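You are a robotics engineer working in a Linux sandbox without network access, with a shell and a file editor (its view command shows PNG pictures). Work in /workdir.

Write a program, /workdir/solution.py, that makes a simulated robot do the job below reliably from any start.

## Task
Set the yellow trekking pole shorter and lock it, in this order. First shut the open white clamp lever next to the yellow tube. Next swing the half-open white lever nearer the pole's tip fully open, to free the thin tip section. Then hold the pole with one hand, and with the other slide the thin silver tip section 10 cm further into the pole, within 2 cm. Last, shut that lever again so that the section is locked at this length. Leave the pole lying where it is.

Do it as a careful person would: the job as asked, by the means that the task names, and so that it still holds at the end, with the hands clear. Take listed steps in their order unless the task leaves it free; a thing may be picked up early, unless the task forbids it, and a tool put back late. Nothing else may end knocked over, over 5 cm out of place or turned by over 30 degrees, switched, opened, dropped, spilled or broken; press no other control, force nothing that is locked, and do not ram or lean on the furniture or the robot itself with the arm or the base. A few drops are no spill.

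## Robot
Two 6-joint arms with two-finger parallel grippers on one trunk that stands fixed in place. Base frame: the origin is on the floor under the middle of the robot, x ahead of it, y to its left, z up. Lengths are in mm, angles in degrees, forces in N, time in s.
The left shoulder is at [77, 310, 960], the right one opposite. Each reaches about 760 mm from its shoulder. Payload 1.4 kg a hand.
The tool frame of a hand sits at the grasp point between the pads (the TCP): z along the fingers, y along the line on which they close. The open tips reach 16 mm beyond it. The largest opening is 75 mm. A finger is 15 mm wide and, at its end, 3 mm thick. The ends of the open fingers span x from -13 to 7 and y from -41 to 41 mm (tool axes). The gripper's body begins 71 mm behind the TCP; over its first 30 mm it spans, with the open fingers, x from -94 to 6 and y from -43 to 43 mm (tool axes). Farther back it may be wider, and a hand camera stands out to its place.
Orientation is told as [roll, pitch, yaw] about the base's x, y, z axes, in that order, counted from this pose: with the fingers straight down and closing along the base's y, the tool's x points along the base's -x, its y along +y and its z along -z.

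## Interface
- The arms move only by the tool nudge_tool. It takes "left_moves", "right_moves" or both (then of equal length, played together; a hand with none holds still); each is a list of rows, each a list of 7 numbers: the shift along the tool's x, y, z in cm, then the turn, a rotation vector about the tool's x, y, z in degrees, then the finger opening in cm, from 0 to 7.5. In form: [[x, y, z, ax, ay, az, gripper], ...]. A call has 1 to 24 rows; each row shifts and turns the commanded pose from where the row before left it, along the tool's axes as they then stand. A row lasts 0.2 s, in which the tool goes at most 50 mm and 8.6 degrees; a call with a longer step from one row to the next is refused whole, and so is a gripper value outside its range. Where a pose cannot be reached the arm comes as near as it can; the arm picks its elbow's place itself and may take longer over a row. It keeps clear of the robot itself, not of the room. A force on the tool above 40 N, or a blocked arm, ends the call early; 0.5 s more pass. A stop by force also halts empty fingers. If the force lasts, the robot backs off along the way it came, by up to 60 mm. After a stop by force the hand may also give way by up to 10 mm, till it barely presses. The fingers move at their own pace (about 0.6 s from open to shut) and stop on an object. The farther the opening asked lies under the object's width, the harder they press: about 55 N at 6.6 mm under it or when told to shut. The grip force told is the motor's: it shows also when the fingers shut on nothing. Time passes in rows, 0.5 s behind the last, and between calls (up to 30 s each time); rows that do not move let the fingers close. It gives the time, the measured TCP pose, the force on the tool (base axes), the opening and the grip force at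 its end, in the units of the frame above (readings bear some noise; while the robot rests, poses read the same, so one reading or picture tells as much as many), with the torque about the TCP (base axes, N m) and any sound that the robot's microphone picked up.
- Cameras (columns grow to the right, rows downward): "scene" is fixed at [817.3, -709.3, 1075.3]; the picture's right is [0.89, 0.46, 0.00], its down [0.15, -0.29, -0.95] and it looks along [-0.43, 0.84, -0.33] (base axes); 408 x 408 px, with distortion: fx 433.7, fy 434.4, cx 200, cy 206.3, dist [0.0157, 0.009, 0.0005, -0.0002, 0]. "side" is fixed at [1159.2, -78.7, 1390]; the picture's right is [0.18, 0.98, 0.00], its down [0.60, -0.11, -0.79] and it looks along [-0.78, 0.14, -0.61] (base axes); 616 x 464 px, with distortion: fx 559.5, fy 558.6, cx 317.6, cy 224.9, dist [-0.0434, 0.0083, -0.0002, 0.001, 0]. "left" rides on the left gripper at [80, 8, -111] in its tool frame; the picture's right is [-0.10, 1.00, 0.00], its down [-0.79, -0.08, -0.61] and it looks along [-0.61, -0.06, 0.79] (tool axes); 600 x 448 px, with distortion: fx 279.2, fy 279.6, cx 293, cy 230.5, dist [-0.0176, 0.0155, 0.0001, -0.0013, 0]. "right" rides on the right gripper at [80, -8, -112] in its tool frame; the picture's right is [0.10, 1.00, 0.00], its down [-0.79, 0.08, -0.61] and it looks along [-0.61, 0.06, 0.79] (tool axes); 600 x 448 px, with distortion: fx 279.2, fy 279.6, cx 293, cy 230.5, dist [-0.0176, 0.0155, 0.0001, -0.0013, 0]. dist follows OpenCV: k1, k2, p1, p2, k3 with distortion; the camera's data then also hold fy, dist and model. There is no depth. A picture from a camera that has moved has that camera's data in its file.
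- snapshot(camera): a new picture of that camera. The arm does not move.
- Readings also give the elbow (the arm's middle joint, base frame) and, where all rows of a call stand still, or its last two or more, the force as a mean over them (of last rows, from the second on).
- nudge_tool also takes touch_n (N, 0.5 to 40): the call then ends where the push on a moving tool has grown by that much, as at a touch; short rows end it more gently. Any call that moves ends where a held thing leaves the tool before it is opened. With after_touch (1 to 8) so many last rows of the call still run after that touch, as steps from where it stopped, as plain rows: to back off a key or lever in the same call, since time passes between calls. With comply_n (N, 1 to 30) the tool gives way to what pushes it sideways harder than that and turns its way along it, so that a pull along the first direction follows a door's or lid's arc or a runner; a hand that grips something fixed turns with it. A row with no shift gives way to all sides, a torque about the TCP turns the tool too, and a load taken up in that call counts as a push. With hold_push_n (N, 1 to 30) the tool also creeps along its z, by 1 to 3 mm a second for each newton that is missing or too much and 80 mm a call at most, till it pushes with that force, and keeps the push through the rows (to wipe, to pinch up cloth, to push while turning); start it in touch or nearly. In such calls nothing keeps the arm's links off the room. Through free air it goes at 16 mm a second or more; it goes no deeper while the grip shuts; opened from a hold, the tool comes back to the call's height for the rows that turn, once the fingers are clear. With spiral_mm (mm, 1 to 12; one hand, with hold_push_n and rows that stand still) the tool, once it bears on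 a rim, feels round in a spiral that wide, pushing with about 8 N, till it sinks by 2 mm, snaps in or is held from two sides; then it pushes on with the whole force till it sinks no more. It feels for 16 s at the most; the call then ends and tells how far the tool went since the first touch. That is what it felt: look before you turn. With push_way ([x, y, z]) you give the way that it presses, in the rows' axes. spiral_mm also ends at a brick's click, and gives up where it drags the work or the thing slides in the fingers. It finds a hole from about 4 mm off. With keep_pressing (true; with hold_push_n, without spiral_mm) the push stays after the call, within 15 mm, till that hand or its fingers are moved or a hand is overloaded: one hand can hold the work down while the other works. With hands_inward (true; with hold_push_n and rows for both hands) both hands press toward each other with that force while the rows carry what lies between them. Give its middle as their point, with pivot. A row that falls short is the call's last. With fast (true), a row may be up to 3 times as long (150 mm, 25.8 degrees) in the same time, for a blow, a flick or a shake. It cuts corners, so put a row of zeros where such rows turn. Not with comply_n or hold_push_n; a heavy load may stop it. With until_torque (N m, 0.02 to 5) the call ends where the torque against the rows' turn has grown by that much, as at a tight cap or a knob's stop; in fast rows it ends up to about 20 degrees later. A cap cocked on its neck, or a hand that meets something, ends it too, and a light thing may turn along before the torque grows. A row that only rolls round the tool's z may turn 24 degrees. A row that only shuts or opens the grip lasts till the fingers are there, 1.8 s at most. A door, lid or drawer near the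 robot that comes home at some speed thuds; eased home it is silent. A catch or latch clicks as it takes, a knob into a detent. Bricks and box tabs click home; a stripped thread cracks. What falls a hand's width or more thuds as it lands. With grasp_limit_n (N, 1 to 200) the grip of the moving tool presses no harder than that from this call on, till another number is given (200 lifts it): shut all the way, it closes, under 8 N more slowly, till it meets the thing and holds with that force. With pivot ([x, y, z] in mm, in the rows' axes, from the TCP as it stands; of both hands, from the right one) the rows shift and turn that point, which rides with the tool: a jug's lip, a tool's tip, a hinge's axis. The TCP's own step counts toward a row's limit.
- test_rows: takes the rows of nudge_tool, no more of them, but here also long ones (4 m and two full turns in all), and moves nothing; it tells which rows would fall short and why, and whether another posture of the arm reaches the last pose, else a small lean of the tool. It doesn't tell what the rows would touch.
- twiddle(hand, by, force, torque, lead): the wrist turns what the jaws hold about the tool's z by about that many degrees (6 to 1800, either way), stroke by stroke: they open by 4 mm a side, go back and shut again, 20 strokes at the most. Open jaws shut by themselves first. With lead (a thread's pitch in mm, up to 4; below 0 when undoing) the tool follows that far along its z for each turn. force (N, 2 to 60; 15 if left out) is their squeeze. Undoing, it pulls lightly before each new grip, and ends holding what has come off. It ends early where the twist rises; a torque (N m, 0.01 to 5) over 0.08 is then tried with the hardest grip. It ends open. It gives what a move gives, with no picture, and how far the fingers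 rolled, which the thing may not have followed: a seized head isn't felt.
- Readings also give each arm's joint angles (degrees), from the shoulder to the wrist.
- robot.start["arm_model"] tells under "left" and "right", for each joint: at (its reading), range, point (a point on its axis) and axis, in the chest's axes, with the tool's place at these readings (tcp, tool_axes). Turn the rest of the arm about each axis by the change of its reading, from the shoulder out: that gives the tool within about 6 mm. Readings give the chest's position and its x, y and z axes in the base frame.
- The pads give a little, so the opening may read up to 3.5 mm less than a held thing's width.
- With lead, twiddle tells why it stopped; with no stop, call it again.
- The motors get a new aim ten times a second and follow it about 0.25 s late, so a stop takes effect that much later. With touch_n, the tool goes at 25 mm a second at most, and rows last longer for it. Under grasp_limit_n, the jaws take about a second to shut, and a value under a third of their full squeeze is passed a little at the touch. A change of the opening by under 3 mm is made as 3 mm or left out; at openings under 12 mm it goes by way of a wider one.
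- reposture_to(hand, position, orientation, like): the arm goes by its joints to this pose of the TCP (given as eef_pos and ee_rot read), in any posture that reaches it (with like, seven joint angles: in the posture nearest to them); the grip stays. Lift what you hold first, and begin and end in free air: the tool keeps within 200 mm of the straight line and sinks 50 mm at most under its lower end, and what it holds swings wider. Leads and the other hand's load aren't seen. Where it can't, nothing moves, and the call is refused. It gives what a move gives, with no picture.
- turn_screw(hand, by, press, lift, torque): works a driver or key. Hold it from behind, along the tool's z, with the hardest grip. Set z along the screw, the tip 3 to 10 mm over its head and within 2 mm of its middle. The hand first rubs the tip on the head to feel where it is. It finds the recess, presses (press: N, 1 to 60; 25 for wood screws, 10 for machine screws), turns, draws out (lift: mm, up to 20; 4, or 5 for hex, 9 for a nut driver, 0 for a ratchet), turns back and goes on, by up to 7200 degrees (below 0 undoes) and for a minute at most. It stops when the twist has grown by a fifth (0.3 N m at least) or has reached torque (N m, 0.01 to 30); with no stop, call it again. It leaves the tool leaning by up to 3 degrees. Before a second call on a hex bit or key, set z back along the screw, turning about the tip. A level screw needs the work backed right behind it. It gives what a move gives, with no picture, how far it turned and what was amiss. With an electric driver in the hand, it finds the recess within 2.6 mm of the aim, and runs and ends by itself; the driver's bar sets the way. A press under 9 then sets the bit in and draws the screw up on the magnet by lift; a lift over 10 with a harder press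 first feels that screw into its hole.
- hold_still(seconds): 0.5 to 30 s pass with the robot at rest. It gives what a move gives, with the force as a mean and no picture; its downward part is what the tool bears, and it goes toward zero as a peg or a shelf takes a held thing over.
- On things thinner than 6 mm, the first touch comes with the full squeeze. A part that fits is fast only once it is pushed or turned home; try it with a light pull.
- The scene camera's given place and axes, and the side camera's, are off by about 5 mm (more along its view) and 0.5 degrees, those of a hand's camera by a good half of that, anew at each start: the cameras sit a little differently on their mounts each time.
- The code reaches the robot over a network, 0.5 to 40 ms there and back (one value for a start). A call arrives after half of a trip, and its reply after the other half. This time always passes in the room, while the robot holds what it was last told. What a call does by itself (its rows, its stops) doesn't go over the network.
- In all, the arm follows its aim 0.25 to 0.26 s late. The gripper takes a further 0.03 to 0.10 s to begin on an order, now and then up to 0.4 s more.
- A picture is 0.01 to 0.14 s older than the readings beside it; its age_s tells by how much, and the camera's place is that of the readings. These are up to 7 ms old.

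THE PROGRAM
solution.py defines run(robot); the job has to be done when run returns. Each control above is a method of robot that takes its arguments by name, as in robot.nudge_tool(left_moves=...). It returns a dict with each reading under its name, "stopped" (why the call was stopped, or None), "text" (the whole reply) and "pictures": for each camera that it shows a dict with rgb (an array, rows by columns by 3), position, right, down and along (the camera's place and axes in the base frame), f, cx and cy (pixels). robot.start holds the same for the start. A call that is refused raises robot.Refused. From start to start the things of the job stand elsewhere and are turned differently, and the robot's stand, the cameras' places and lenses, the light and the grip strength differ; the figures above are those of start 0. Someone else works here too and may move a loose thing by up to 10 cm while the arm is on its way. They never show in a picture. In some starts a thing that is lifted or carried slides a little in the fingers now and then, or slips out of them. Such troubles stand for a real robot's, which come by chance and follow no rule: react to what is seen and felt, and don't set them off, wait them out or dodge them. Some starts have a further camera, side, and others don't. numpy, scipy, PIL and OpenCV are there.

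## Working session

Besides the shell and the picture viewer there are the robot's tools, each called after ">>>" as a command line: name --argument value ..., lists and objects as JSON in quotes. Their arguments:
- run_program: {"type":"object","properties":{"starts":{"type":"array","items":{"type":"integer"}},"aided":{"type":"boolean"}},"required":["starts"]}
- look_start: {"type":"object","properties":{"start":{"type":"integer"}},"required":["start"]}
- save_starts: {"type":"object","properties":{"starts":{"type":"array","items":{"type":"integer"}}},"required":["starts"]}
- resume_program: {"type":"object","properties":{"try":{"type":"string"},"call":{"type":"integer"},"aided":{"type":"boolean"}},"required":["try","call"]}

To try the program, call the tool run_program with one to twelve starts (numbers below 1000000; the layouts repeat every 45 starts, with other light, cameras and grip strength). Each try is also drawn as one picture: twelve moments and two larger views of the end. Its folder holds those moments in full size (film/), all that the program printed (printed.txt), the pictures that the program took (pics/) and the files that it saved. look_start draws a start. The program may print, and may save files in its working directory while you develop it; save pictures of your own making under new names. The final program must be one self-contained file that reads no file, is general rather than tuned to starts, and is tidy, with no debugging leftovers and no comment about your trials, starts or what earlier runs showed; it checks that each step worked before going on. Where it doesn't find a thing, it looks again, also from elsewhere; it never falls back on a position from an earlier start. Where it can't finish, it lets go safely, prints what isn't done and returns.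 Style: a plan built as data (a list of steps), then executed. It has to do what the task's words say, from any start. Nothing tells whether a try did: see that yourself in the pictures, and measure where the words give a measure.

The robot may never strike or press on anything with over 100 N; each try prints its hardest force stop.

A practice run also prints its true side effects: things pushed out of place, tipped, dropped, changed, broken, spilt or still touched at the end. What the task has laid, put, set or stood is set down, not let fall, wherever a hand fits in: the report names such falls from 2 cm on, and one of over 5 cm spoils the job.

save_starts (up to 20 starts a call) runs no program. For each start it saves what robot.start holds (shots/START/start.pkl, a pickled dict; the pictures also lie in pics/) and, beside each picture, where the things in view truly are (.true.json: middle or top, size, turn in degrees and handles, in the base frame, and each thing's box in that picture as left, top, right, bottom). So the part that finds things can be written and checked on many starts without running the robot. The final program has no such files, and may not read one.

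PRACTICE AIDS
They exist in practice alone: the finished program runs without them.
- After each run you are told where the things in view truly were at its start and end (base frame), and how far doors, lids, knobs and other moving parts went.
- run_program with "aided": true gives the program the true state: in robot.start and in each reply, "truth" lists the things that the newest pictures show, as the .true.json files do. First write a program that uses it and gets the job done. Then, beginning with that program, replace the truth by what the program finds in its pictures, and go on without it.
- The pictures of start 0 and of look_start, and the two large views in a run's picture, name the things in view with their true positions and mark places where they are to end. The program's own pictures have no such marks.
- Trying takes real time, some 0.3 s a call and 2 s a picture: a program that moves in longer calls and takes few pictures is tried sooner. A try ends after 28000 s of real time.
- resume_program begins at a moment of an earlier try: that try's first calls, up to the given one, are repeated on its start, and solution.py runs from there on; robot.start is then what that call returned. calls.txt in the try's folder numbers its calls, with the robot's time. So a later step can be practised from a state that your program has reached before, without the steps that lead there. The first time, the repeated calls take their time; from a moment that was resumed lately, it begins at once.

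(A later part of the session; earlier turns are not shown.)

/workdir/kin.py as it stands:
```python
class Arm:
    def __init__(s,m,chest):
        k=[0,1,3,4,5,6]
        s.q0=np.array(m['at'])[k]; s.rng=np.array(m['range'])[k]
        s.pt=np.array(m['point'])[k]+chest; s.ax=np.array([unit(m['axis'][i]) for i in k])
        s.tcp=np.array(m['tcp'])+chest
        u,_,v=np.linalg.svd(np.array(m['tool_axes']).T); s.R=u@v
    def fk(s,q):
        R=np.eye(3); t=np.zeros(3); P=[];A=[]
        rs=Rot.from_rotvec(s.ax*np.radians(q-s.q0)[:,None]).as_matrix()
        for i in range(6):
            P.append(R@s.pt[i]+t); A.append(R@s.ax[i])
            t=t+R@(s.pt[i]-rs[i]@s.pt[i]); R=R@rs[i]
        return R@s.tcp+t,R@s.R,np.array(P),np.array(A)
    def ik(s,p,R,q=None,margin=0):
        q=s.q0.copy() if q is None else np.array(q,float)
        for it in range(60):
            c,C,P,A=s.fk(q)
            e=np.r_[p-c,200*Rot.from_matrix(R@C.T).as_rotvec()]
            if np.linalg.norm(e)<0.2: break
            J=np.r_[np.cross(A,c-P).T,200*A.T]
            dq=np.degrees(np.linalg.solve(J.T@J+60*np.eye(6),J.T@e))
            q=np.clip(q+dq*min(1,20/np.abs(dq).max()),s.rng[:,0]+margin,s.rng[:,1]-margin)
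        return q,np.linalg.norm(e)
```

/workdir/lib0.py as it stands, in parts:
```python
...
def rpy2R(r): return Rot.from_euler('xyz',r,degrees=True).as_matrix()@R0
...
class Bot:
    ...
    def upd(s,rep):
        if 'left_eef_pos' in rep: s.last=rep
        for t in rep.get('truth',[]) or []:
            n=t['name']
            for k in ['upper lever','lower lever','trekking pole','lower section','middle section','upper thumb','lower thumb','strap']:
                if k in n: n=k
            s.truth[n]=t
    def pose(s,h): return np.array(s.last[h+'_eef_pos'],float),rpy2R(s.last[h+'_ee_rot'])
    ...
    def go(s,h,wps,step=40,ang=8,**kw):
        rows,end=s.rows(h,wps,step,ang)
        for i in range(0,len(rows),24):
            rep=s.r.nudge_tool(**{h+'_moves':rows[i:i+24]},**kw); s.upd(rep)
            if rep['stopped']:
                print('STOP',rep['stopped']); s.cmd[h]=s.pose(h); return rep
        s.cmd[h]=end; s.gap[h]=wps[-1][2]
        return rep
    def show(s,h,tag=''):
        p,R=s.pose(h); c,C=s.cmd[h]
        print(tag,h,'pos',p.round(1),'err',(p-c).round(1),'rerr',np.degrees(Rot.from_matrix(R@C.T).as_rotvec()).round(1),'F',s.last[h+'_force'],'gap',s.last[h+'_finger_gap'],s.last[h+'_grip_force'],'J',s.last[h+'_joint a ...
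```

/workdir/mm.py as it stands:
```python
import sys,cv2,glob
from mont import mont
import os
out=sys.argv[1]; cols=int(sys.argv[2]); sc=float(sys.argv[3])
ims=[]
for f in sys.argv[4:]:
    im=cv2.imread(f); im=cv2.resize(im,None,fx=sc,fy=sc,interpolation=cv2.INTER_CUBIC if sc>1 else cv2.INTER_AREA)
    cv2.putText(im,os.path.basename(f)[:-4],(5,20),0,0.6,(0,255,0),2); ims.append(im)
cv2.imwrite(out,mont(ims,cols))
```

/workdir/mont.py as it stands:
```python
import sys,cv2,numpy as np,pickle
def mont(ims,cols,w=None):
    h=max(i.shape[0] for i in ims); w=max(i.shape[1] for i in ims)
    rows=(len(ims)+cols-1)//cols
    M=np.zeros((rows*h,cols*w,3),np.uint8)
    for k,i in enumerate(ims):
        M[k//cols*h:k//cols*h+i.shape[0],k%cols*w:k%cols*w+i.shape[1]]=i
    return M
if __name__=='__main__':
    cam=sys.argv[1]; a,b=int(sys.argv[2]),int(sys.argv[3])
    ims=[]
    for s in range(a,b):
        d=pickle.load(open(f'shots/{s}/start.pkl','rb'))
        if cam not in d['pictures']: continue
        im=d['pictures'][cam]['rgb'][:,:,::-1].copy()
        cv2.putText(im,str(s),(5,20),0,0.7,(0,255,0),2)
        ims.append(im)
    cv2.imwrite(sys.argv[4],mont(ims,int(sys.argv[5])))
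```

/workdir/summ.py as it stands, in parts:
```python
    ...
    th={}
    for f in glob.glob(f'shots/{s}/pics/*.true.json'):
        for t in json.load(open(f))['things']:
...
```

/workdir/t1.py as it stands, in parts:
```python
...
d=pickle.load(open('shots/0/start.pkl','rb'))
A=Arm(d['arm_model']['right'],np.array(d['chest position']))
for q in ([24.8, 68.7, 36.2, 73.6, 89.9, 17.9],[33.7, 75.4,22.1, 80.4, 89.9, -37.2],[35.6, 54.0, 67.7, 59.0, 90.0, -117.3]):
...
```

>>> run_program --starts '[10]' --aided true

```text
start 10: the program ran to its end; ended at 23 s after 28 calls; force stops 0; side effects: none; picture: runs/006_start10/film.png
truly, at the start (base frame, mm): pole eight upper lever middle [373.0, 9.0, 742.0], turned to 110.0 degrees (shut 0.0, open 110.0); pole eight lower lever middle [346.0, -136.0, 742.0], turned to 60.0 degrees (shut 0.0, open 110.0); number eight trekking pole middle [443.0, 227.0, 729.0], turned -103.0 degrees; pole eight lower section middle [350.0, -176.0, 721.0], slid to 200.0 (shut 0.0, open 330.0); wrist strap middle [493.0, 430.0, 727.0]; pole eight upper thumb nut middle [376.0, 8.0, 712.0], turned to 360.0 degrees (shut 0.0, open 540.0); pole eight middle section middle [399.0, 34.0, 722.0], slid to 100.0 (shut 0.0, open 340.0); wrist strap middle [582.0, -360.0, 724.0]; spares drawer middle [412.0, -325.0, 593.0], slid to 0.0 (shut 0.0, open 300.0); wrist strap middle [637.0, -204.0, 715.0]
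truly, at the end (base frame, mm): pole eight upper lever middle [373.0, 9.0, 742.0], turned to 110.0 degrees (shut 0.0, open 110.0); pole eight lower lever middle [346.0, -136.0, 742.0], turned to 60.0 degrees (shut 0.0, open 110.0); number eight trekking pole middle [443.0, 227.0, 729.0], turned -103.0 degrees; pole eight lower section middle [350.0, -176.0, 721.0], slid to 200.0 (shut 0.0, open 330.0); pole eight middle section middle [399.0, 34.0, 722.0], slid to 100.0 (shut 0.0, open 340.0); pole eight upper thumb nut middle [376.0, 8.0, 712.0], turned to 360.0 degrees (shut 0.0, open 540.0); tool drawer middle [412.0, 212.0, 593.0], slid to 0.0 (shut 0.0, open 300.0); wrist strap middle [643.0, 21.0, 715.0]; wrist strap middle [493.0, 430.0, 727.0]; wrist strap middle [664.0, -62.0, 716.0]; wrist strap middle [637.0, -204.0, 715.0]; wrist strap middle [676.0, -136.0, 716.0]; wrist strap middle [731.0, -18.0, 730.0]; wrist strap middle [736.0, -95.0, 730.0]
truly, parts that move: pole eight upper lever turns from 0 (shut) to 110 (open) degrees: 110 at the start, 110 to 110 on the way, 110 at the end; pole eight lower lever turns from 0 (shut) to 110 (open) degrees: 60 at the start, 60 to 60 on the way, 60 at the end; pole eight lower section slides from 0 (shut) to 330 (open) mm: 200 at the start, 200 to 200 on the way, 200 at the end; pole eight upper thumb nut turns from 0 (shut) to 540 (open) degrees: 360 at the start, 360 to 360 on the way, 360 at the end; pole eight middle section slides from 0 (shut) to 340 (open) mm: 100 at the start, 100 to 100 on the way, 100 at the end; spares drawer slides from 0 (shut) to 300 (open) mm: 0 at the start, 0 to 0 on the way, 0 at the end; pole eight lower thumb nut turns from 0 (shut) to 540 (open) degrees: 360 at the start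, 360 to 360 on the way, 360 at the end; tool drawer slides from 0 (shut) to 300 (open) mm: 0 at the start, 0 to 0 on the way, 0 at the end
 right pos [ 351.3 -178.5  837.8] err [ 2.  -0.7  3.8] rerr [ 0.5 -0.5 -0.3] F [2.3, 1.0, 0.5] gap 75.0 0.0 J [28.5, 22.6, 0.0, 110.9, 45.8, 89.8, -47.8]
 right pos [ 348.7 -157.8  783.4] err [ 1.6 -1.   4.4] rerr [-0.2 -0.3 -0.2] F [1.7, 0.4, 2.6] gap 75.0 0.2 J [14.8, 18.2, 0.0, 139.2, 0.7, 55.8, -54.9]
110.0 60.0
 right pos [ 346.8 -140.2  754.5] err [-4.9 -2.9  0.5] rerr [0.  0.5 0.1] F [-3.8, -0.9, 2.8] gap 75.0 0.0 J [18.1, 25.4, 0.0, 139.1, -7.7, 56.5, -51.4]
110.0 60.0
 right pos [ 347.9 -137.9  776.1] err [-3.8 -0.6 -2.9] rerr [0.1 0.4 0.1] F [-0.2, 0.9, -2.2] gap 75.0 0.1 J [18.4, 20.8, 0.0, 138.2, -2.5, 56.6, -51.1]
110.0 60.0
 right pos [383.8  -3.2 796.9] err [0.4 0.8 2.9] rerr [ 0.5 -0.4  0.1] F [-3.0, -3.1, 0.1] gap 75.0 0.1 J [36.2, 30.8, 0.0, 116.2, -0.2, 65.2, -33.2]
110.0 60.0
 right pos [382.8   4.2 774.7] err [-2.9 -1.5  0.7] rerr [-0.2  0.4  0.1] F [-3.3, -4.4, 2.3] gap 75.0 0.1 J [37.2, 35.2, 0.0, 115.0, -2.7, 65.8, -32.2]
110.0 60.0
 right pos [353.  -18.1 931.4] err [3.  1.9 1.4] rerr [ 0.4 -0.2  0.2] F [5.4, 3.5, 0.4] gap 75.0 0.0 J [37.2, 9.6, 0.0, 110.7, 26.4, 65.7, -32.3]
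 left pos [346.6 109.9 860.9] err [-3.4 -0.1  0.9] rerr [-0.3  0.3 -0.3] F [-3.3, 2.0, -0.4] gap 75.0 0.1 J [29.8, 28.6, 0.0, 96.2, 55.3, 89.6, 29.5]
 left pos [348.3 109.3 860.5] err [-1.7 -0.7  0.5] rerr [-0.3 -0.1 -0.1] F [-3.0, 2.4, 0.2] gap 0.0 39.6 J [29.8, 28.7, 0.0, 96.2, 54.9, 89.9, 29.7]
 left pos [350.6 110.9 859. ] err [ 0.6  0.9 -1. ] rerr [ 0.1  0.  32.9] F [2.3, -0.7, 0.5] gap 0.0 39.3 J [35.7, 30.0, 0.0, 94.6, 55.6, 90.0, -21.4]
 left pos [350.4 110.8 859. ] err [ 0.4  0.8 -1. ] rerr [ 0.1  0.  32.9] F [1.1, 0.1, 0.0] gap 19.9 0.1 J [35.8, 30.0, 0.0, 94.5, 55.6, 90.0, -21.4]
 left pos [350.4 110.7 859.1] err [ 0.4  0.7 -0.9] rerr [ 0.1  0.  32.8] F [-1.1, 1.0, -0.8] gap 75.0 0.0 J [35.8, 30.0, 0.0, 94.5, 55.6, 90.0, -21.4]
```

```bash
cd /workdir; ls runs/006_start10/pics/*.png; python3 mm.py v/a.png 3 1 $(ls runs/006_start10/pics/*right.png | tail -n +2 | sed -n '1,3p;5,6p;8p')
```

```text
runs/006_start10/pics/000_left.png
runs/006_start10/pics/000_right.png
runs/006_start10/pics/000_scene.png
runs/006_start10/pics/000_side.png
runs/006_start10/pics/003_right.png
runs/006_start10/pics/006_right.png
runs/006_start10/pics/008_right.png
runs/006_start10/pics/010_right.png
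runs/006_start10/pics/012_right.png
runs/006_start10/pics/018_right.png
runs/006_start10/pics/022_right.png
runs/006_start10/pics/025_right.png
runs/006_start10/pics/029_right.png
runs/006_start10/pics/032_right.png
```

View /workdir/v/a.png

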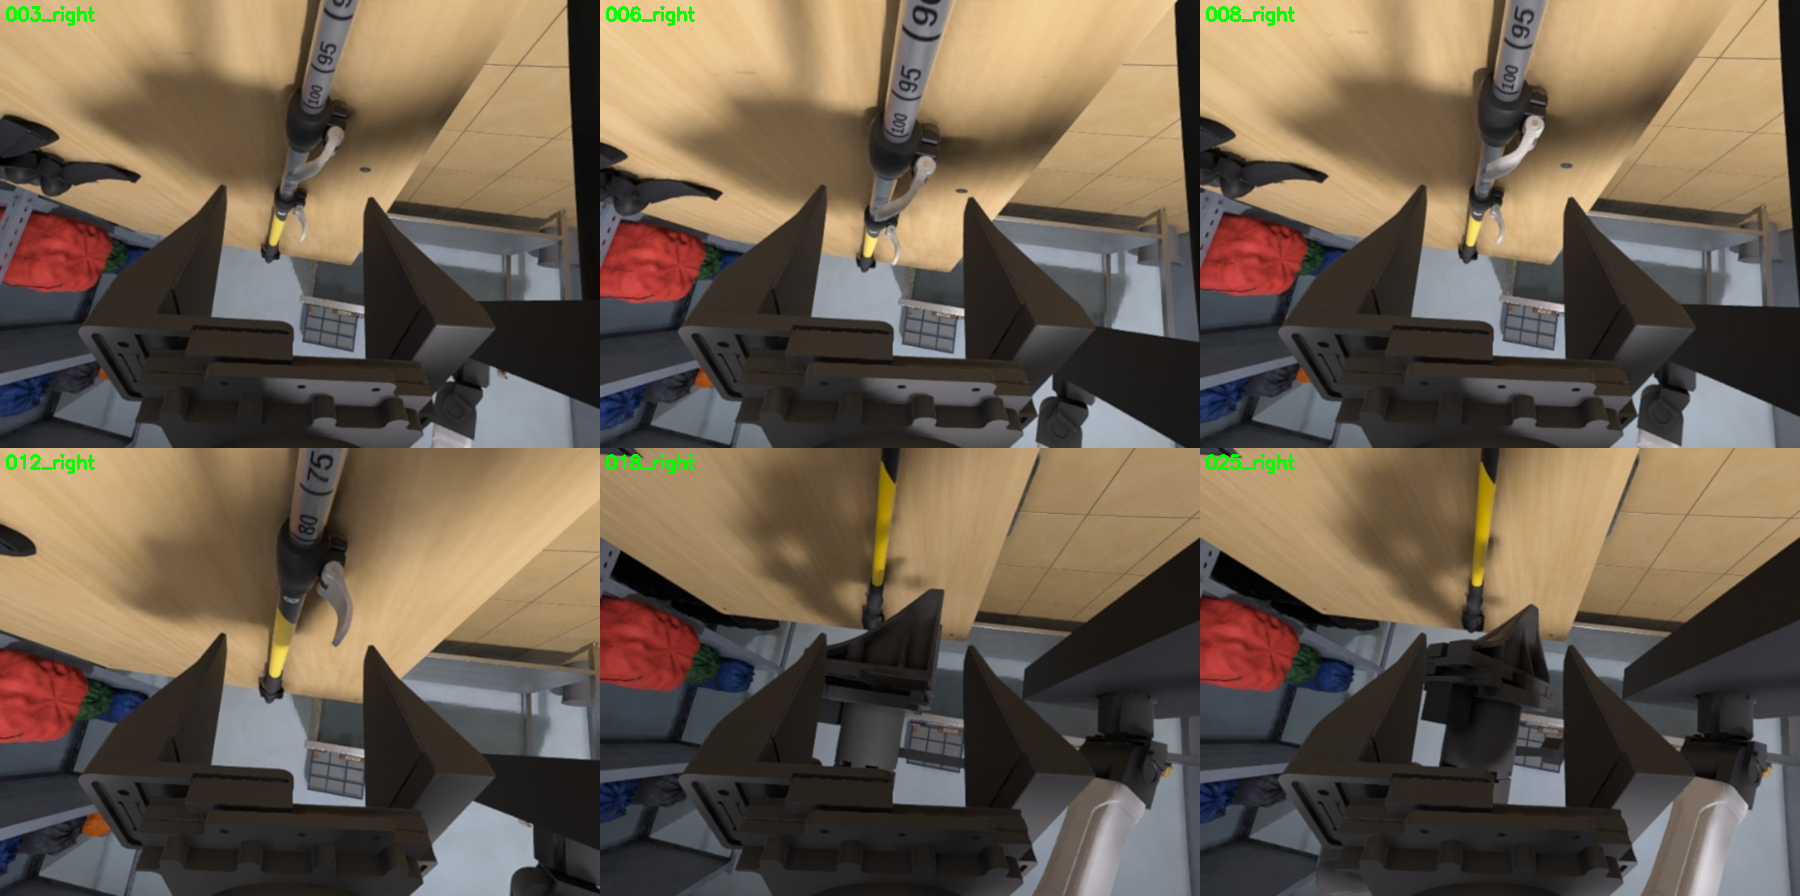

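```bash
cd /workdir; python3 -c "
import cv2
from mont import mont
P='runs/006_start10/pics/'
def c(f,x,y,w=150,k=4):
    im=cv2.imread(P+f+'_right.png')[y:y+w,x:x+w][::-1,::-1]; return cv2.resize(im,None,fx=k,fy=k,interpolation=cv2.INTER_CUBIC)
cv2.imwrite('v/a.png',mont([c('006',230,100),c('012',240,70),c('022',220,130)],3))
"; grep -n "fall short\|reach\|clear" runs/006_start10/printed.txt; cat runs/006_start10/calls.txt | tail -12
```

```text
17 16.0 s nudge_tool
18 16.7 s nudge_tool
19 16.7 s snapshot
20 19.1 s nudge_tool
21 19.8 s nudge_tool
22 19.8 s snapshot
23 20.8 s nudge_tool
24 21.5 s nudge_tool
25 21.5 s snapshot
26 22.7 s nudge_tool
27 23.4 s nudge_tool
28 23.4 s snapshot
```

View /workdir/v/a.png

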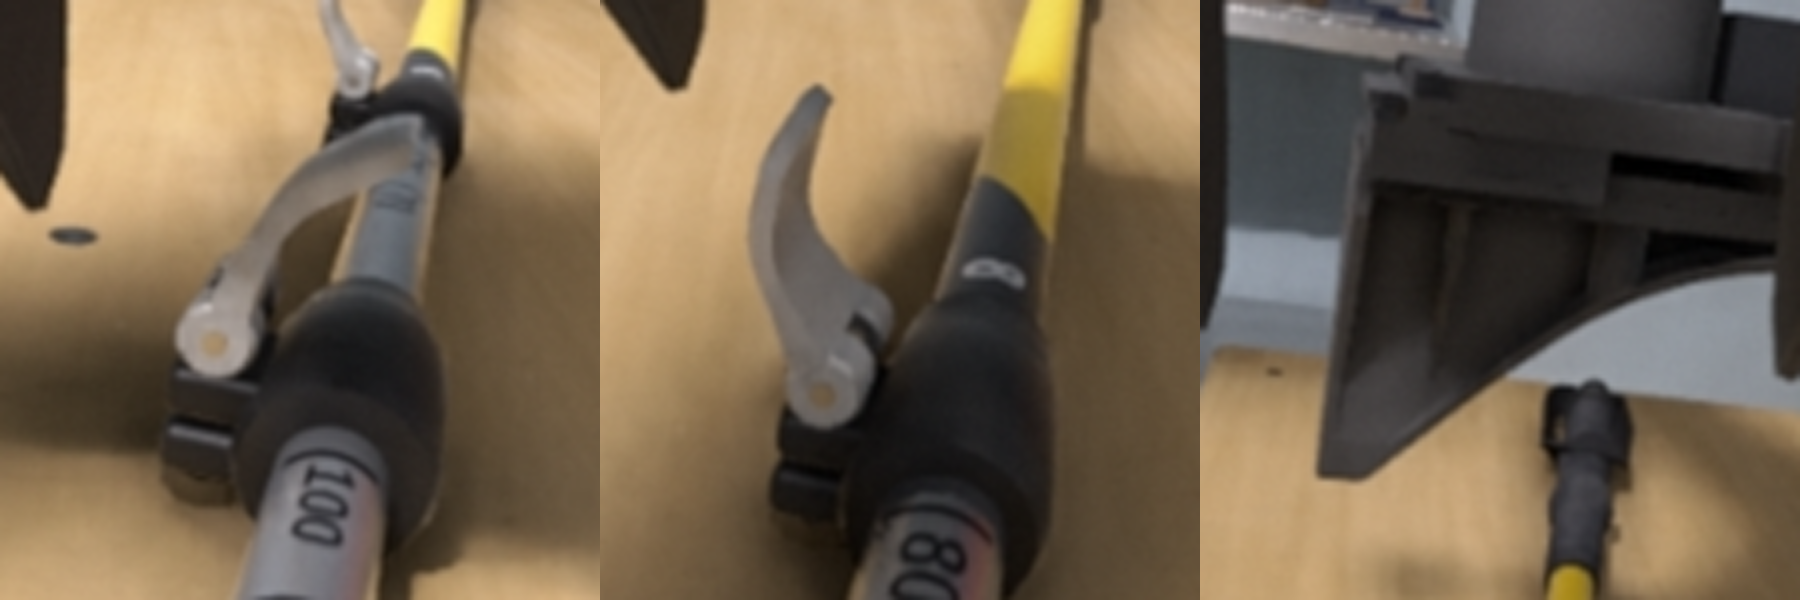

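```bash
cd /workdir; cat > dv.py <<'E'
import json,glob,os,pickle,cv2,numpy as np
from mont import mont
Z=np.array([0,0,1.])
def unit(v): v=np.asarray(v,float); return v/np.linalg.norm(v)
def loadpic(f):
    c=json.load(open(f[:-4]+'.json')); c={k:(np.array(v) if isinstance(v,list) else v) for k,v in c.items()}
    c['rgb']=cv2.imread(f)[:,:,::-1].copy(); return c
def start(s): return pickle.load(open(f'shots/{s}/start.pkl','rb'))
def truth(s):
    th={}
    for f in glob.glob(f'shots/{s}/pics/*.true.json'):
        for t in json.load(open(f))['things']:
            n=t['name']
            for k in ['upper lever','lower lever','trekking pole','lower section','middle section']:
                if k in n: th[k]=t
    U=np.array(th['upper lever']['pivot']);L=np.array(th['lower lever']['pivot']);T=np.array(th['lower section']['handles'][0])
    a=unit(L-U)
    for i in range(5):
        sd=unit(np.cross(Z,a)); up=np.cross(a,sd)
        o=U+17.3*sd-12*up; a=unit(T-o)
    o=(o+L+17.3*sd-12*up-147*a)/2
    return o,a
def proj(c,P):
    P=np.asarray(P,float); d=P-c['position']; z=d@c['along']; z=np.where(z>1,z,np.nan)
    x=d@c['right']/z; y=d@c['down']/z; k=c.get('dist',np.zeros(5)); r=x*x+y*y
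    g=1+k[0]*r+k[1]*r*r+k[4]*r**3
    return np.stack([c['f']*(x*g+2*k[2]*x*y+k[3]*(r+2*x*x))+c['cx'],c.get('fy',c['f'])*(y*g+k[2]*(r+2*y*y)+2*k[3]*x*y)+c['cy']],-1)
def strip(c,o,a,t0,t1,w=40,res=2):
    t=np.arange(t0,t1,1/res); u=np.arange(-w,w,1/res)
    n=unit(np.cross(a,c['position']-o)); n=-n
    P=o+t[None,:,None]*a+u[:,None,None]*n
    uv=np.nan_to_num(proj(c,P),nan=-10).astype(np.float32)
    return cv2.remap(c['rgb'],uv[...,0],uv[...,1],cv2.INTER_CUBIC)[:,:,::-1].copy()
def ruler(im,t0,res,step=50):
    for t in range(int(np.ceil(t0/step))*step,int(t0+im.shape[1]/res),step):
        x=int((t-t0)*res); cv2.line(im,(x,0),(x,12),(255,0,0),1); cv2.putText(im,str(t),(x+2,12),0,0.4,(255,0,0),1)
    return im
E
cat > t2.py <<'E'
from dv import *
ims=[]
for s,cam in [(0,'side'),(4,'side'),(7,'side'),(6,'side'),(0,'right'),(10,'left'),(10,'right'),(7,'left')]:
    o,a=truth(s); ims.append(ruler(strip(start(s)['pictures'][cam],o,a,-500,480,35),-500,2))
cv2.imwrite('v/a.png',mont(ims,1))
E
python3 t2.py
```

```text
(no output)
```

View /workdir/v/a.png

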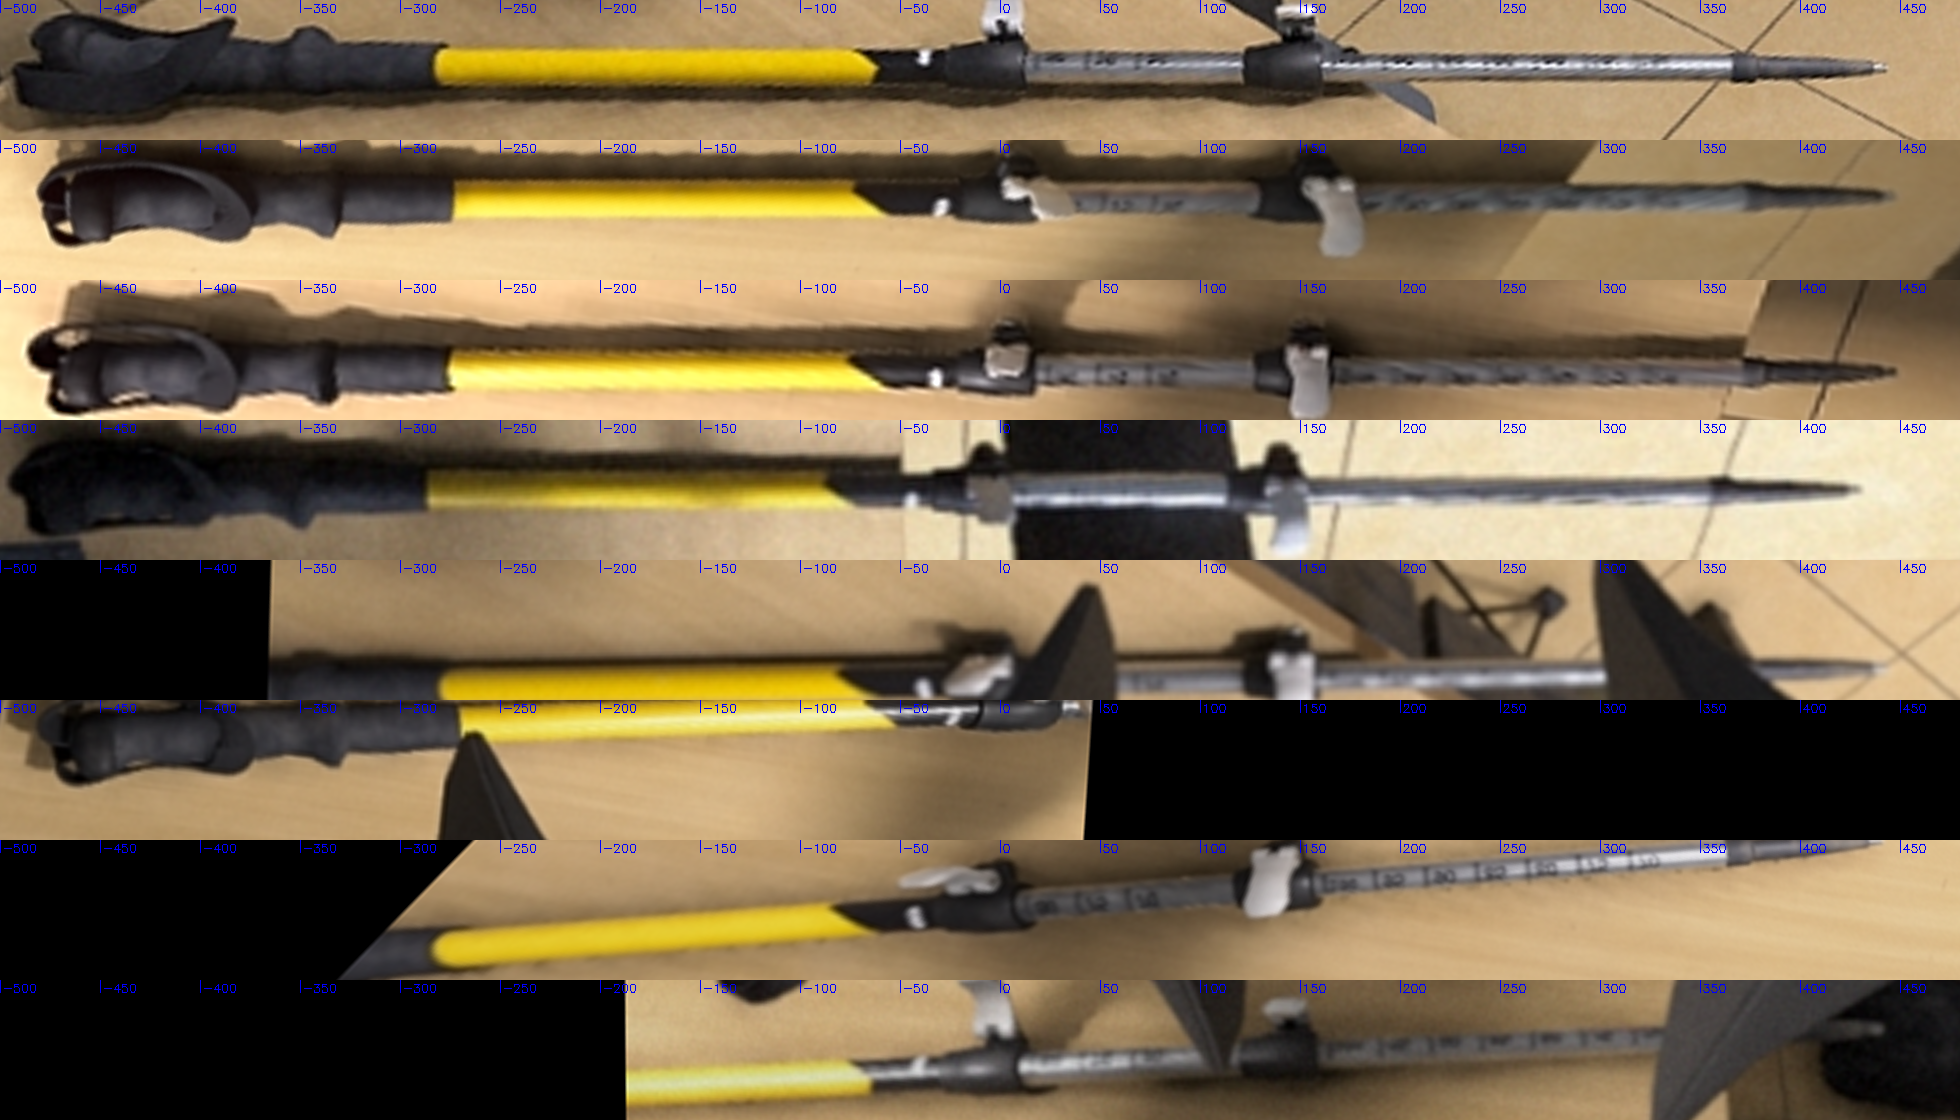

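```bash
cd /workdir; cat > e3.py <<'E'
def run(robot):
    b=Bot(robot)
    U=np.array(b.truth['upper lever']['pivot']); L=np.array(b.truth['lower lever']['pivot'])
    a=unit(L-U); s=np.cross(Z,a); o=U+17*s-12*Z
    h='right'
    yaw=np.degrees(np.arctan2(s[1],s[0]))
    R=rpy2R([0,0,yaw])
    def st(tag):
        rep=robot.snapshot(camera=h); b.upd(rep); T=b.truth['upper lever']; p=b.pose(h)[0]-o-16*Z
        pv=np.array(T['pivot'])-o
        print(tag,'tip',np.round([p@a,p@s,p[2]],1),'F',np.round([np.dot(b.last[h+'_force'],v) for v in (a,s,Z)],1),'lever',T['now'],'piv',np.round([pv@a,pv@s,pv[2]],0),b.truth['middle section']['now'],[l for l in b.last['text'].split('\n') if 'sound' in l or 'heard' in l or 'click' in l])
    b.go(h,[(o-50*s+Z*120,R,0)]); st('hover')
    for ss,zz in [(-50,33),(-35,33),(-25,33),(-15,33),(-5,33),(2,30),(5,25),(6,20),(6,15),(6,10),(6,5),(6,0),(6,-5),(6,40)]:
        b.go(h,[(o+ss*s+Z*(zz+16),R,0)],step=5); st((ss,zz))
E
cat lib0.py kin.py e3.py > solution.py
```

```text
(no output)
```

>>> run_program --starts '[10]' --aided true

```text
start 10: the program ran to its end; ended at 20 s after 30 calls; force stops 0; side effects: pole lever1 is still touched; picture: runs/007_start10/film.png
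truly, at the start (base frame, mm): pole eight upper lever middle [373.0, 9.0, 742.0], turned to 110.0 degrees (shut 0.0, open 110.0); pole eight lower lever middle [346.0, -136.0, 742.0], turned to 60.0 degrees (shut 0.0, open 110.0); number eight trekking pole middle [443.0, 227.0, 729.0], turned -103.0 degrees; pole eight lower section middle [350.0, -176.0, 721.0], slid to 200.0 (shut 0.0, open 330.0); wrist strap middle [493.0, 430.0, 727.0]; pole eight upper thumb nut middle [376.0, 8.0, 712.0], turned to 360.0 degrees (shut 0.0, open 540.0); pole eight middle section middle [399.0, 34.0, 722.0], slid to 100.0 (shut 0.0, open 340.0); wrist strap middle [582.0, -360.0, 724.0]; spares drawer middle [412.0, -325.0, 593.0], slid to 0.0 (shut 0.0, open 300.0); wrist strap middle [637.0, -204.0, 715.0]
truly, at the end (base frame, mm): pole eight upper lever middle [381.0, 2.0, 741.0], turned to 40.8 degrees (shut 0.0, open 110.0); pole eight lower lever middle [345.0, -140.0, 742.0], turned to 60.0 degrees (shut 0.0, open 110.0); number eight trekking pole middle [442.0, 223.0, 729.0], turned -103.0 degrees; pole eight lower section middle [348.0, -180.0, 721.0], slid to 200.0 (shut 0.0, open 330.0); pole eight middle section middle [398.0, 30.0, 722.0], slid to 100.0 (shut 0.0, open 340.0); pole eight upper thumb nut middle [375.0, 4.0, 712.0], turned to 360.0 degrees (shut 0.0, open 540.0); pole eight lower thumb nut middle [341.0, -139.0, 711.0], turned to 360.0 degrees (shut 0.0, open 540.0); wrist strap middle [643.0, 21.0, 715.0]; tool drawer middle [412.0, 212.0, 593.0], slid to 0.0 (shut 0.0, open 300.0); wrist strap middle [664.0, -62.0, 716.0]; wrist strap middle [493.0, 426.0, 726.0]; wrist strap middle [676.0, -136.0, 716.0]; wrist strap middle [637.0, -204.0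, 715.0]; wrist strap middle [731.0, -18.0, 730.0]; wrist strap middle [736.0, -95.0, 730.0]; spares drawer middle [412.0, -325.0, 593.0], slid to 0.0 (shut 0.0, open 300.0)
truly, parts that move: pole eight upper lever turns from 0 (shut) to 110 (open) degrees: 110 at the start, 40.8 to 110 on the way, 40.8 at the end; pole eight lower lever turns from 0 (shut) to 110 (open) degrees: 60 at the start, 60 to 60 on the way, 60 at the end; pole eight lower section slides from 0 (shut) to 330 (open) mm: 200 at the start, 200 to 200 on the way, 200 at the end; pole eight upper thumb nut turns from 0 (shut) to 540 (open) degrees: 360 at the start, 360 to 360 on the way, 360 at the end; pole eight middle section slides from 0 (shut) to 340 (open) mm: 100 at the start, 100 to 100 on the way, 100 at the end; spares drawer slides from 0 (shut) to 300 (open) mm: 0 at the start, 0 to 0 on the way, 0 at the end; tool drawer slides from 0 (shut) to 300 (open) mm: 0 at the start, 0 to 0 on the way, 0 at the end; pole eight lower thumb nut turns from 0 (shut) to 540 (open) degrees: 360 at the start, 360 to 360 on the way, 360 at the end
hover tip [  2.9 -52.9 108.4] F [ 8.2 -4.7 -1.2] lever 110.0 piv [  0. -17.  12.] 100.0 []
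(-50, 33) tip [ -1.5 -49.1  38.2] F [ 4.4 -1.9  3.1] lever 110.0 piv [  0. -17.  12.] 100.0 []
(-35, 33) tip [ -2.3 -35.6  35.9] F [ 2.7 -2.6 -0.1] lever 110.0 piv [  0. -17.  12.] 100.0 []
(-25, 33) tip [ -2.6 -27.7  38.9] F [ 3.9 -4.5  1.2] lever 109.9 piv [ -1. -14.  14.] 100.0 []
(-15, 33) tip [ -3.1 -16.9  40.3] F [ 4.6 -4.9  2.3] lever 102.6 piv [ -0. -11.  16.] 100.0 []
(-5, 33) tip [-4.5 -7.4 37.3] F [ 7.6 -5.7  0.7] lever 85.2 piv [  0. -13.  15.] 100.0 []
(2, 30) tip [-4.8  0.3 36. ] F [ 3.7 -3.6  1.6] lever 79.6 piv [ -0. -12.  15.] 100.0 []
(5, 25) tip [-5.8  2.9 31.6] F [ 0.9 -2.4  1.4] lever 67.4 piv [ -0. -15.  13.] 100.0 []
(6, 20) tip [-5.9  5.5 27. ] F [ 3.2 -4.4  1.7] lever 56.4 piv [  0. -17.  12.] 100.0 []
(6, 15) tip [-6.5  5.5 22.5] F [ 2.8 -2.9  2. ] lever 50.3 piv [  0. -17.  12.] 100.0 []
(6, 10) tip [-6.7  6.  19.7] F [ 2.6 -3.1  2.3] lever 46.5 piv [  0. -17.  12.] 100.0 []
(6, 5) tip [-7.7  6.2 14.5] F [-0.5  0.5  1.8] lever 41.7 piv [  0. -17.  12.] 100.0 []
(6, 0) tip [-7.5  6.7 12.7] F [ 1.6 -1.6  3.5] lever 40.8 piv [  0. -17.  12.] 100.0 []
(6, -5) tip [-7.9  6.4 12.6] F [ 1.4 -0.4  5.1] lever 40.8 piv [  0. -17.  12.] 100.0 []
(6, 40) tip [ 0.   1.1 32. ] F [-6.1  3.6 -2.5] lever 40.8 piv [  4. -17.  12.] 100.0 []
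```

```bash
cd /workdir; python3 -c "
import cv2,glob
from mont import mont
fs=sorted(glob.glob('runs/007_start10/pics/*right.png'))[1:]
ims=[cv2.resize(cv2.imread(f)[110:300,200:390],None,fx=2,fy=2,interpolation=cv2.INTER_CUBIC) for f in fs]
cv2.imwrite('v/a.png',mont(ims,5))
"
```

```text
(no output)
```

View /workdir/v/a.png

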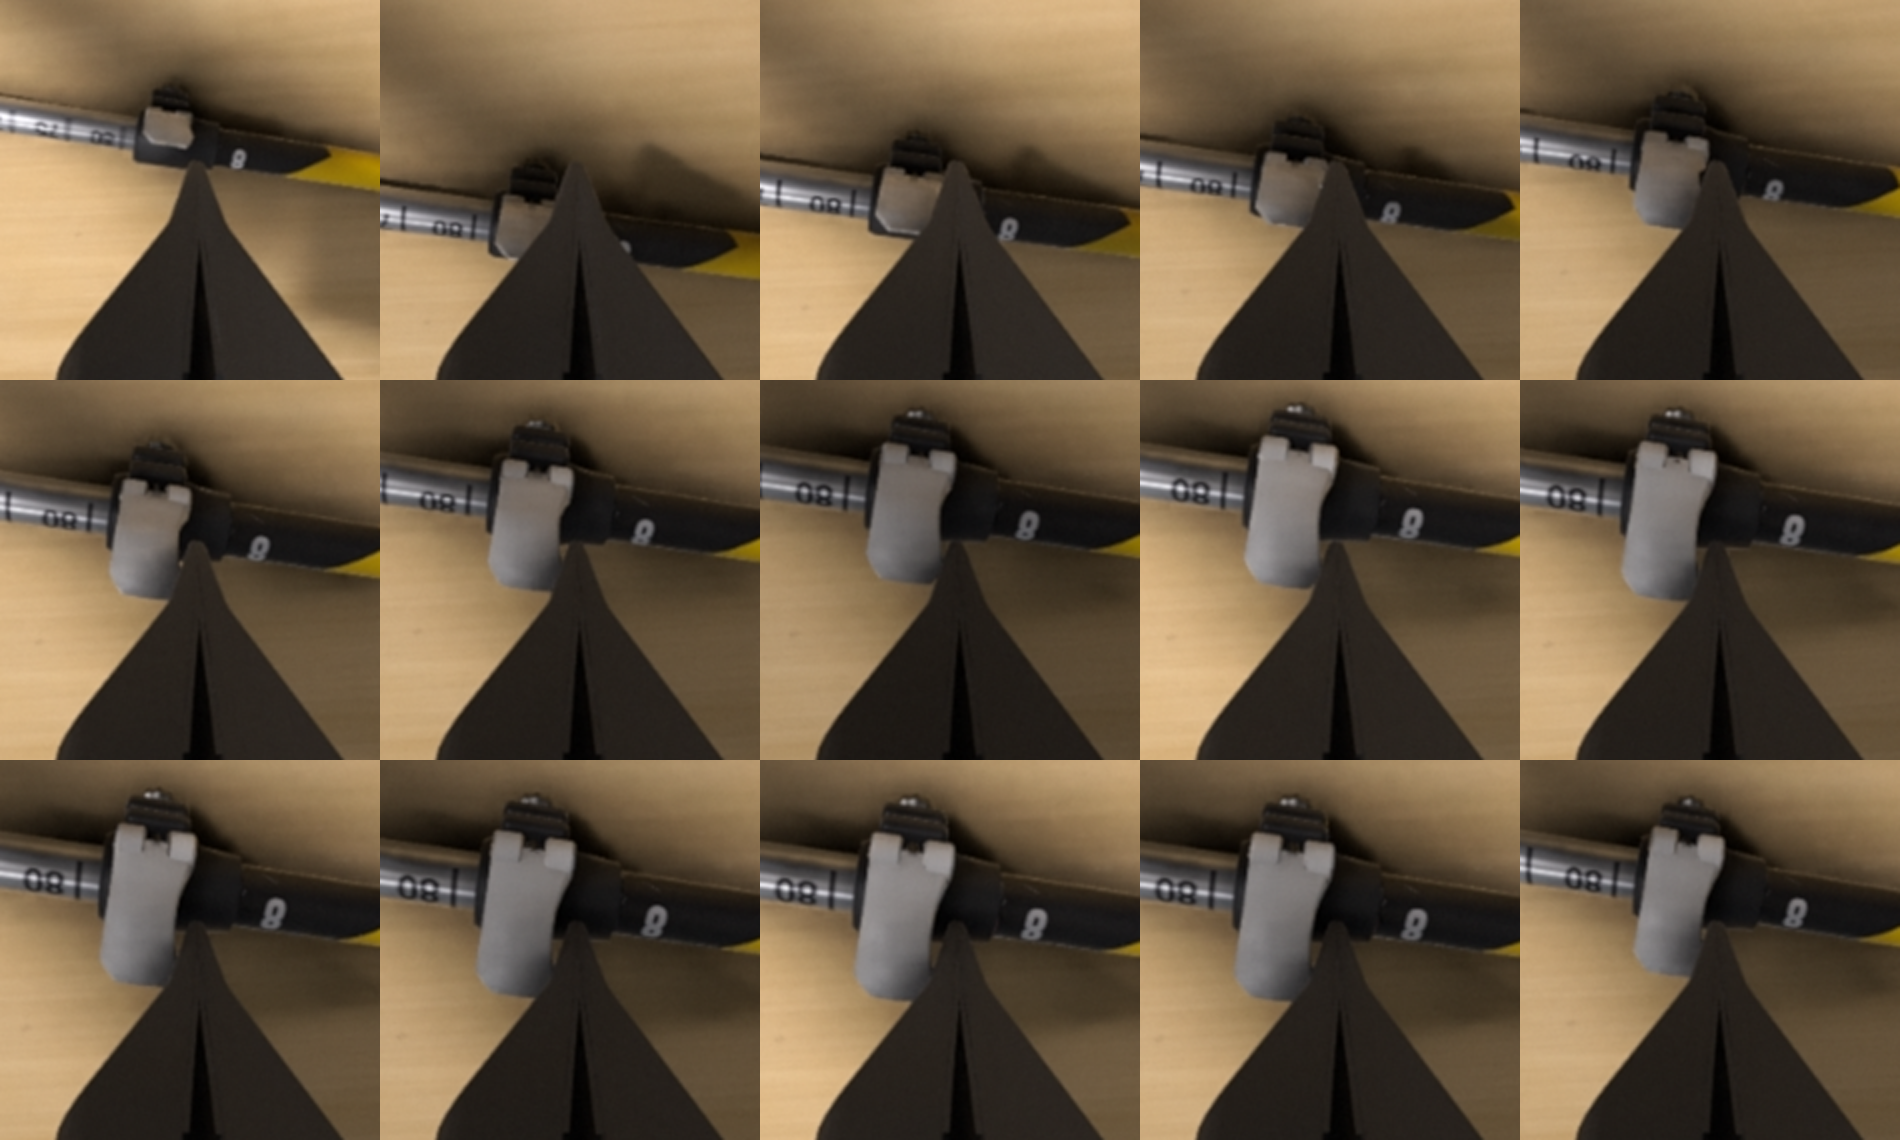

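```bash
cd /workdir; sed -i 's/for ss,zz in .*/for ss,zz in [(-50,33),(-25,33),(-10,33),(0,28),(2,20),(2,10),(2,0),(2,-10),(2,-20),(2,-30),(2,-45),(2,-60),(2,10),(2,60)]:/; s/o+ss\*s+Z\*(zz+16),R,0/o+ss*s+a*13+Z*(zz+16),R,0.6/; s/(o-50\*s+Z\*120,R,0)/(o-50*s+Z*120,R,0.6)/; s/\[l for l in .*\])$/[l for l in b.last["text"].split("\\n") if not l.startswith(("left_","right_","chest","clock","right joints"))])/' e3.py; cat lib0.py kin.py e3.py > solution.py
```

```text
(no output)
```

>>> run_program --starts '[10]' --aided true

```text
start 10: the program ran to its end; ended at 24 s after 30 calls; force stops 0; side effects: pole tipped; pole was pushed out of place; pole strap was pushed out of place; picture: runs/008_start10/film.png
truly, at the start (base frame, mm): pole eight upper lever middle [373.0, 9.0, 742.0], turned to 110.0 degrees (shut 0.0, open 110.0); pole eight lower lever middle [346.0, -136.0, 742.0], turned to 60.0 degrees (shut 0.0, open 110.0); number eight trekking pole middle [443.0, 227.0, 729.0], turned -103.0 degrees; pole eight lower section middle [350.0, -176.0, 721.0], slid to 200.0 (shut 0.0, open 330.0); wrist strap middle [493.0, 430.0, 727.0]; pole eight upper thumb nut middle [376.0, 8.0, 712.0], turned to 360.0 degrees (shut 0.0, open 540.0); pole eight middle section middle [399.0, 34.0, 722.0], slid to 100.0 (shut 0.0, open 340.0); wrist strap middle [582.0, -360.0, 724.0]; spares drawer middle [412.0, -325.0, 593.0], slid to 0.0 (shut 0.0, open 300.0); wrist strap middle [637.0, -204.0, 715.0]
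truly, at the end (base frame, mm): pole eight upper lever middle [423.0, 2.0, 748.0], turned to 78.9 degrees (shut 0.0, open 110.0); pole eight lower lever middle [373.0, -143.0, 746.0], turned to 60.0 degrees (shut 0.0, open 110.0); number eight trekking pole middle [500.0, 217.0, 729.0], turned -110.0 degrees; pole eight lower section middle [357.0, -178.0, 721.0], slid to 200.0 (shut 0.0, open 330.0); pole eight upper thumb nut middle [404.0, 9.0, 724.0], turned to 363.2 degrees (shut 0.0, open 540.0); pole eight middle section middle [430.0, 25.0, 722.0], slid to 105.8 (shut 0.0, open 340.0); pole eight lower thumb nut middle [352.0, -135.0, 724.0], turned to 360.0 degrees (shut 0.0, open 540.0); wrist strap middle [643.0, 21.0, 715.0]; tool drawer middle [412.0, 212.0, 593.0], slid to 0.0 (shut 0.0, open 300.0); wrist strap middle [664.0, -62.0, 716.0]; wrist strap middle [676.0, -136.0, 716.0]; wrist strap middle [637.0, -204.0, 715.0]; wrist strap middle [731.0, -18.0, 730.0]; wrist strap middle [736.0, -95.0, 730.0]; wrist strap middle [571.0, 413.0, 726.0]; spares drawer middle [412.0, -325.0, 593.0], slid to 0.0 (shut 0.0, open 300.0)
truly, parts that move: pole eight upper lever turns from 0 (shut) to 110 (open) degrees: 110 at the start, 73.6 to 110 on the way, 78.9 at the end; pole eight lower lever turns from 0 (shut) to 110 (open) degrees: 60 at the start, 60 to 60 on the way, 60 at the end; pole eight lower section slides from 0 (shut) to 330 (open) mm: 200 at the start, 200 to 200 on the way, 200 at the end; pole eight upper thumb nut turns from 0 (shut) to 540 (open) degrees: 360 at the start, 360 to 363.2 on the way, 363.2 at the end; pole eight middle section slides from 0 (shut) to 340 (open) mm: 100 at the start, 100 to 105.8 on the way, 105.8 at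 the end; spares drawer slides from 0 (shut) to 300 (open) mm: 0 at the start, 0 to 0 on the way, 0 at the end; tool drawer slides from 0 (shut) to 300 (open) mm: 0 at the start, 0 to 0 on the way, 0 at the end; pole eight lower thumb nut turns from 0 (shut) to 540 (open) degrees: 360 at the start, 360 to 360 on the way, 360 at the end
hover tip [  2.9 -52.9 108.4] F [ 8.2 -4.7 -1.2] lever 110.0 piv [  0. -17.  12.] 100.0 []
(-50, 33) tip [  9.4 -49.   39.4] F [-0.6  0.9  2.8] lever 110.0 piv [  0. -17.  12.] 100.0 []
(-25, 33) tip [ 11.7 -26.9  38.4] F [ 4.3 -4.4  1.1] lever 108.3 piv [ -1. -14.  14.] 100.0 []
(-10, 33) tip [ 12.6 -12.8  37.2] F [ 6.1 -5.7  0.7] lever 102.0 piv [-0. 14. 21.] 100.0 []
(0, 28) tip [11.6 -1.  31.4] F [ 4.7 -3.6  1.3] lever 102.0 piv [-1. 16. 20.] 100.0 []
(2, 20) tip [12.8 -1.3 23.2] F [ 3.  -3.   0.3] lever 102.0 piv [-1. 16. 20.] 100.0 []
(2, 10) tip [11.9 -0.1 19.6] F [-2.4  1.1  2.5] lever 102.0 piv [-1. 16. 20.] 100.0 []
(2, 0) tip [11.8 -0.6 18.7] F [ 2.8 -3.5  6.3] lever 102.0 piv [-1. 16. 20.] 100.0 []
(2, -10) tip [11.2 -8.2  7.2] F [ 0.7 -1.7  6.5] lever 86.9 piv [-1. 13. 20.] 100.0 []
(2, -20) tip [11.1 -8.   6.3] F [ 5.8 -5.9  9.6] lever 85.5 piv [-1. 12. 20.] 100.0 []
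(2, -30) tip [10.5 -9.3  2.4] F [ 6.2 -6.5 11.7] lever 82.1 piv [-1. 14. 20.] 100.5 []
(2, -45) tip [10.4 -9.3  1.5] F [ 7.1 -7.7 19.4] lever 81.8 piv [-1. 14. 20.] 100.6 []
(2, -60) tip [  4.6 -10.3  -3.1] F [ 3.8 -4.3 20.8] lever 73.6 piv [-7. 16. 19.] 105.7 []
(2, 10) tip [12.2 -1.4  3.9] F [-2.9  2.1 -2.6] lever 78.9 piv [-6. 24. 20.] 105.8 []
(2, 60) tip [15.1 -3.1 51.8] F [-0.4 -0.2 -1.7] lever 78.9 piv [-6. 24. 20.] 105.8 []
```

```bash
cd /workdir; cat > e4.py <<'E'
def run(robot):
    b=Bot(robot)
    U=np.array(b.truth['upper lever']['pivot']); L=np.array(b.truth['lower lever']['pivot'])
    a=unit(L-U); s=np.cross(Z,a); o=U+17*s-12*Z
    yaw=np.degrees(np.arctan2(s[1],s[0]))
    RL=rpy2R([0,0,yaw+90])
    g=o-240*a
    b.go('left',[(g+Z*80,RL,4)]); b.show('left'); robot.snapshot(camera='left')
    b.go('left',[(g+Z*2,RL,4)],step=15); b.show('left'); robot.snapshot(camera='left')
    b.go('left',[(g+Z*2,RL,0)]);b.go('left',[(g+Z*2,RL,0)]); b.show('left'); robot.snapshot(camera='left')
    b.go('left',[(g-Z*20,RL,0)],step=8); b.show('left'); robot.snapshot(camera='left')
    h='right'
    R=rpy2R([0,0,yaw])
    def st(tag):
        rep=robot.snapshot(camera=h); b.upd(rep); T=b.truth['upper lever']; p=b.pose(h)[0]-o-16*Z
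        pv=np.array(T['pivot'])-o
        print(tag,'tip',np.round([p@a,p@s,p[2]],1),'F',np.round([np.dot(b.last[h+'_force'],v) for v in (a,s,Z)],1),'lever',T['now'],'piv',np.round([pv@a,pv@s,pv[2]],0),b.truth['middle section']['now'],[l for l in b.last["text"].split("\n") if not l.startswith(("left_","right_","chest","clock","right joints","left joints"))])
    b.go(h,[(o-50*s+Z*120,R,0.6)]); st('hover')
    U=np.array(b.truth['upper lever']['pivot']);o=U+17*s-12*Z
    for ss,zz in [(-50,33),(-25,33),(-10,33),(0,28),(2,20),(2,10),(2,0),(2,-10),(2,-20),(2,-30),(2,-45),(2,-60),(2,10),(2,60)]:
        b.go(h,[(o+ss*s+a*13+Z*(zz+16),R,0.6)],step=5); st((ss,zz))
    b.show('left')
E
cat lib0.py kin.py e4.py > solution.py
```

```text
(no output)
```

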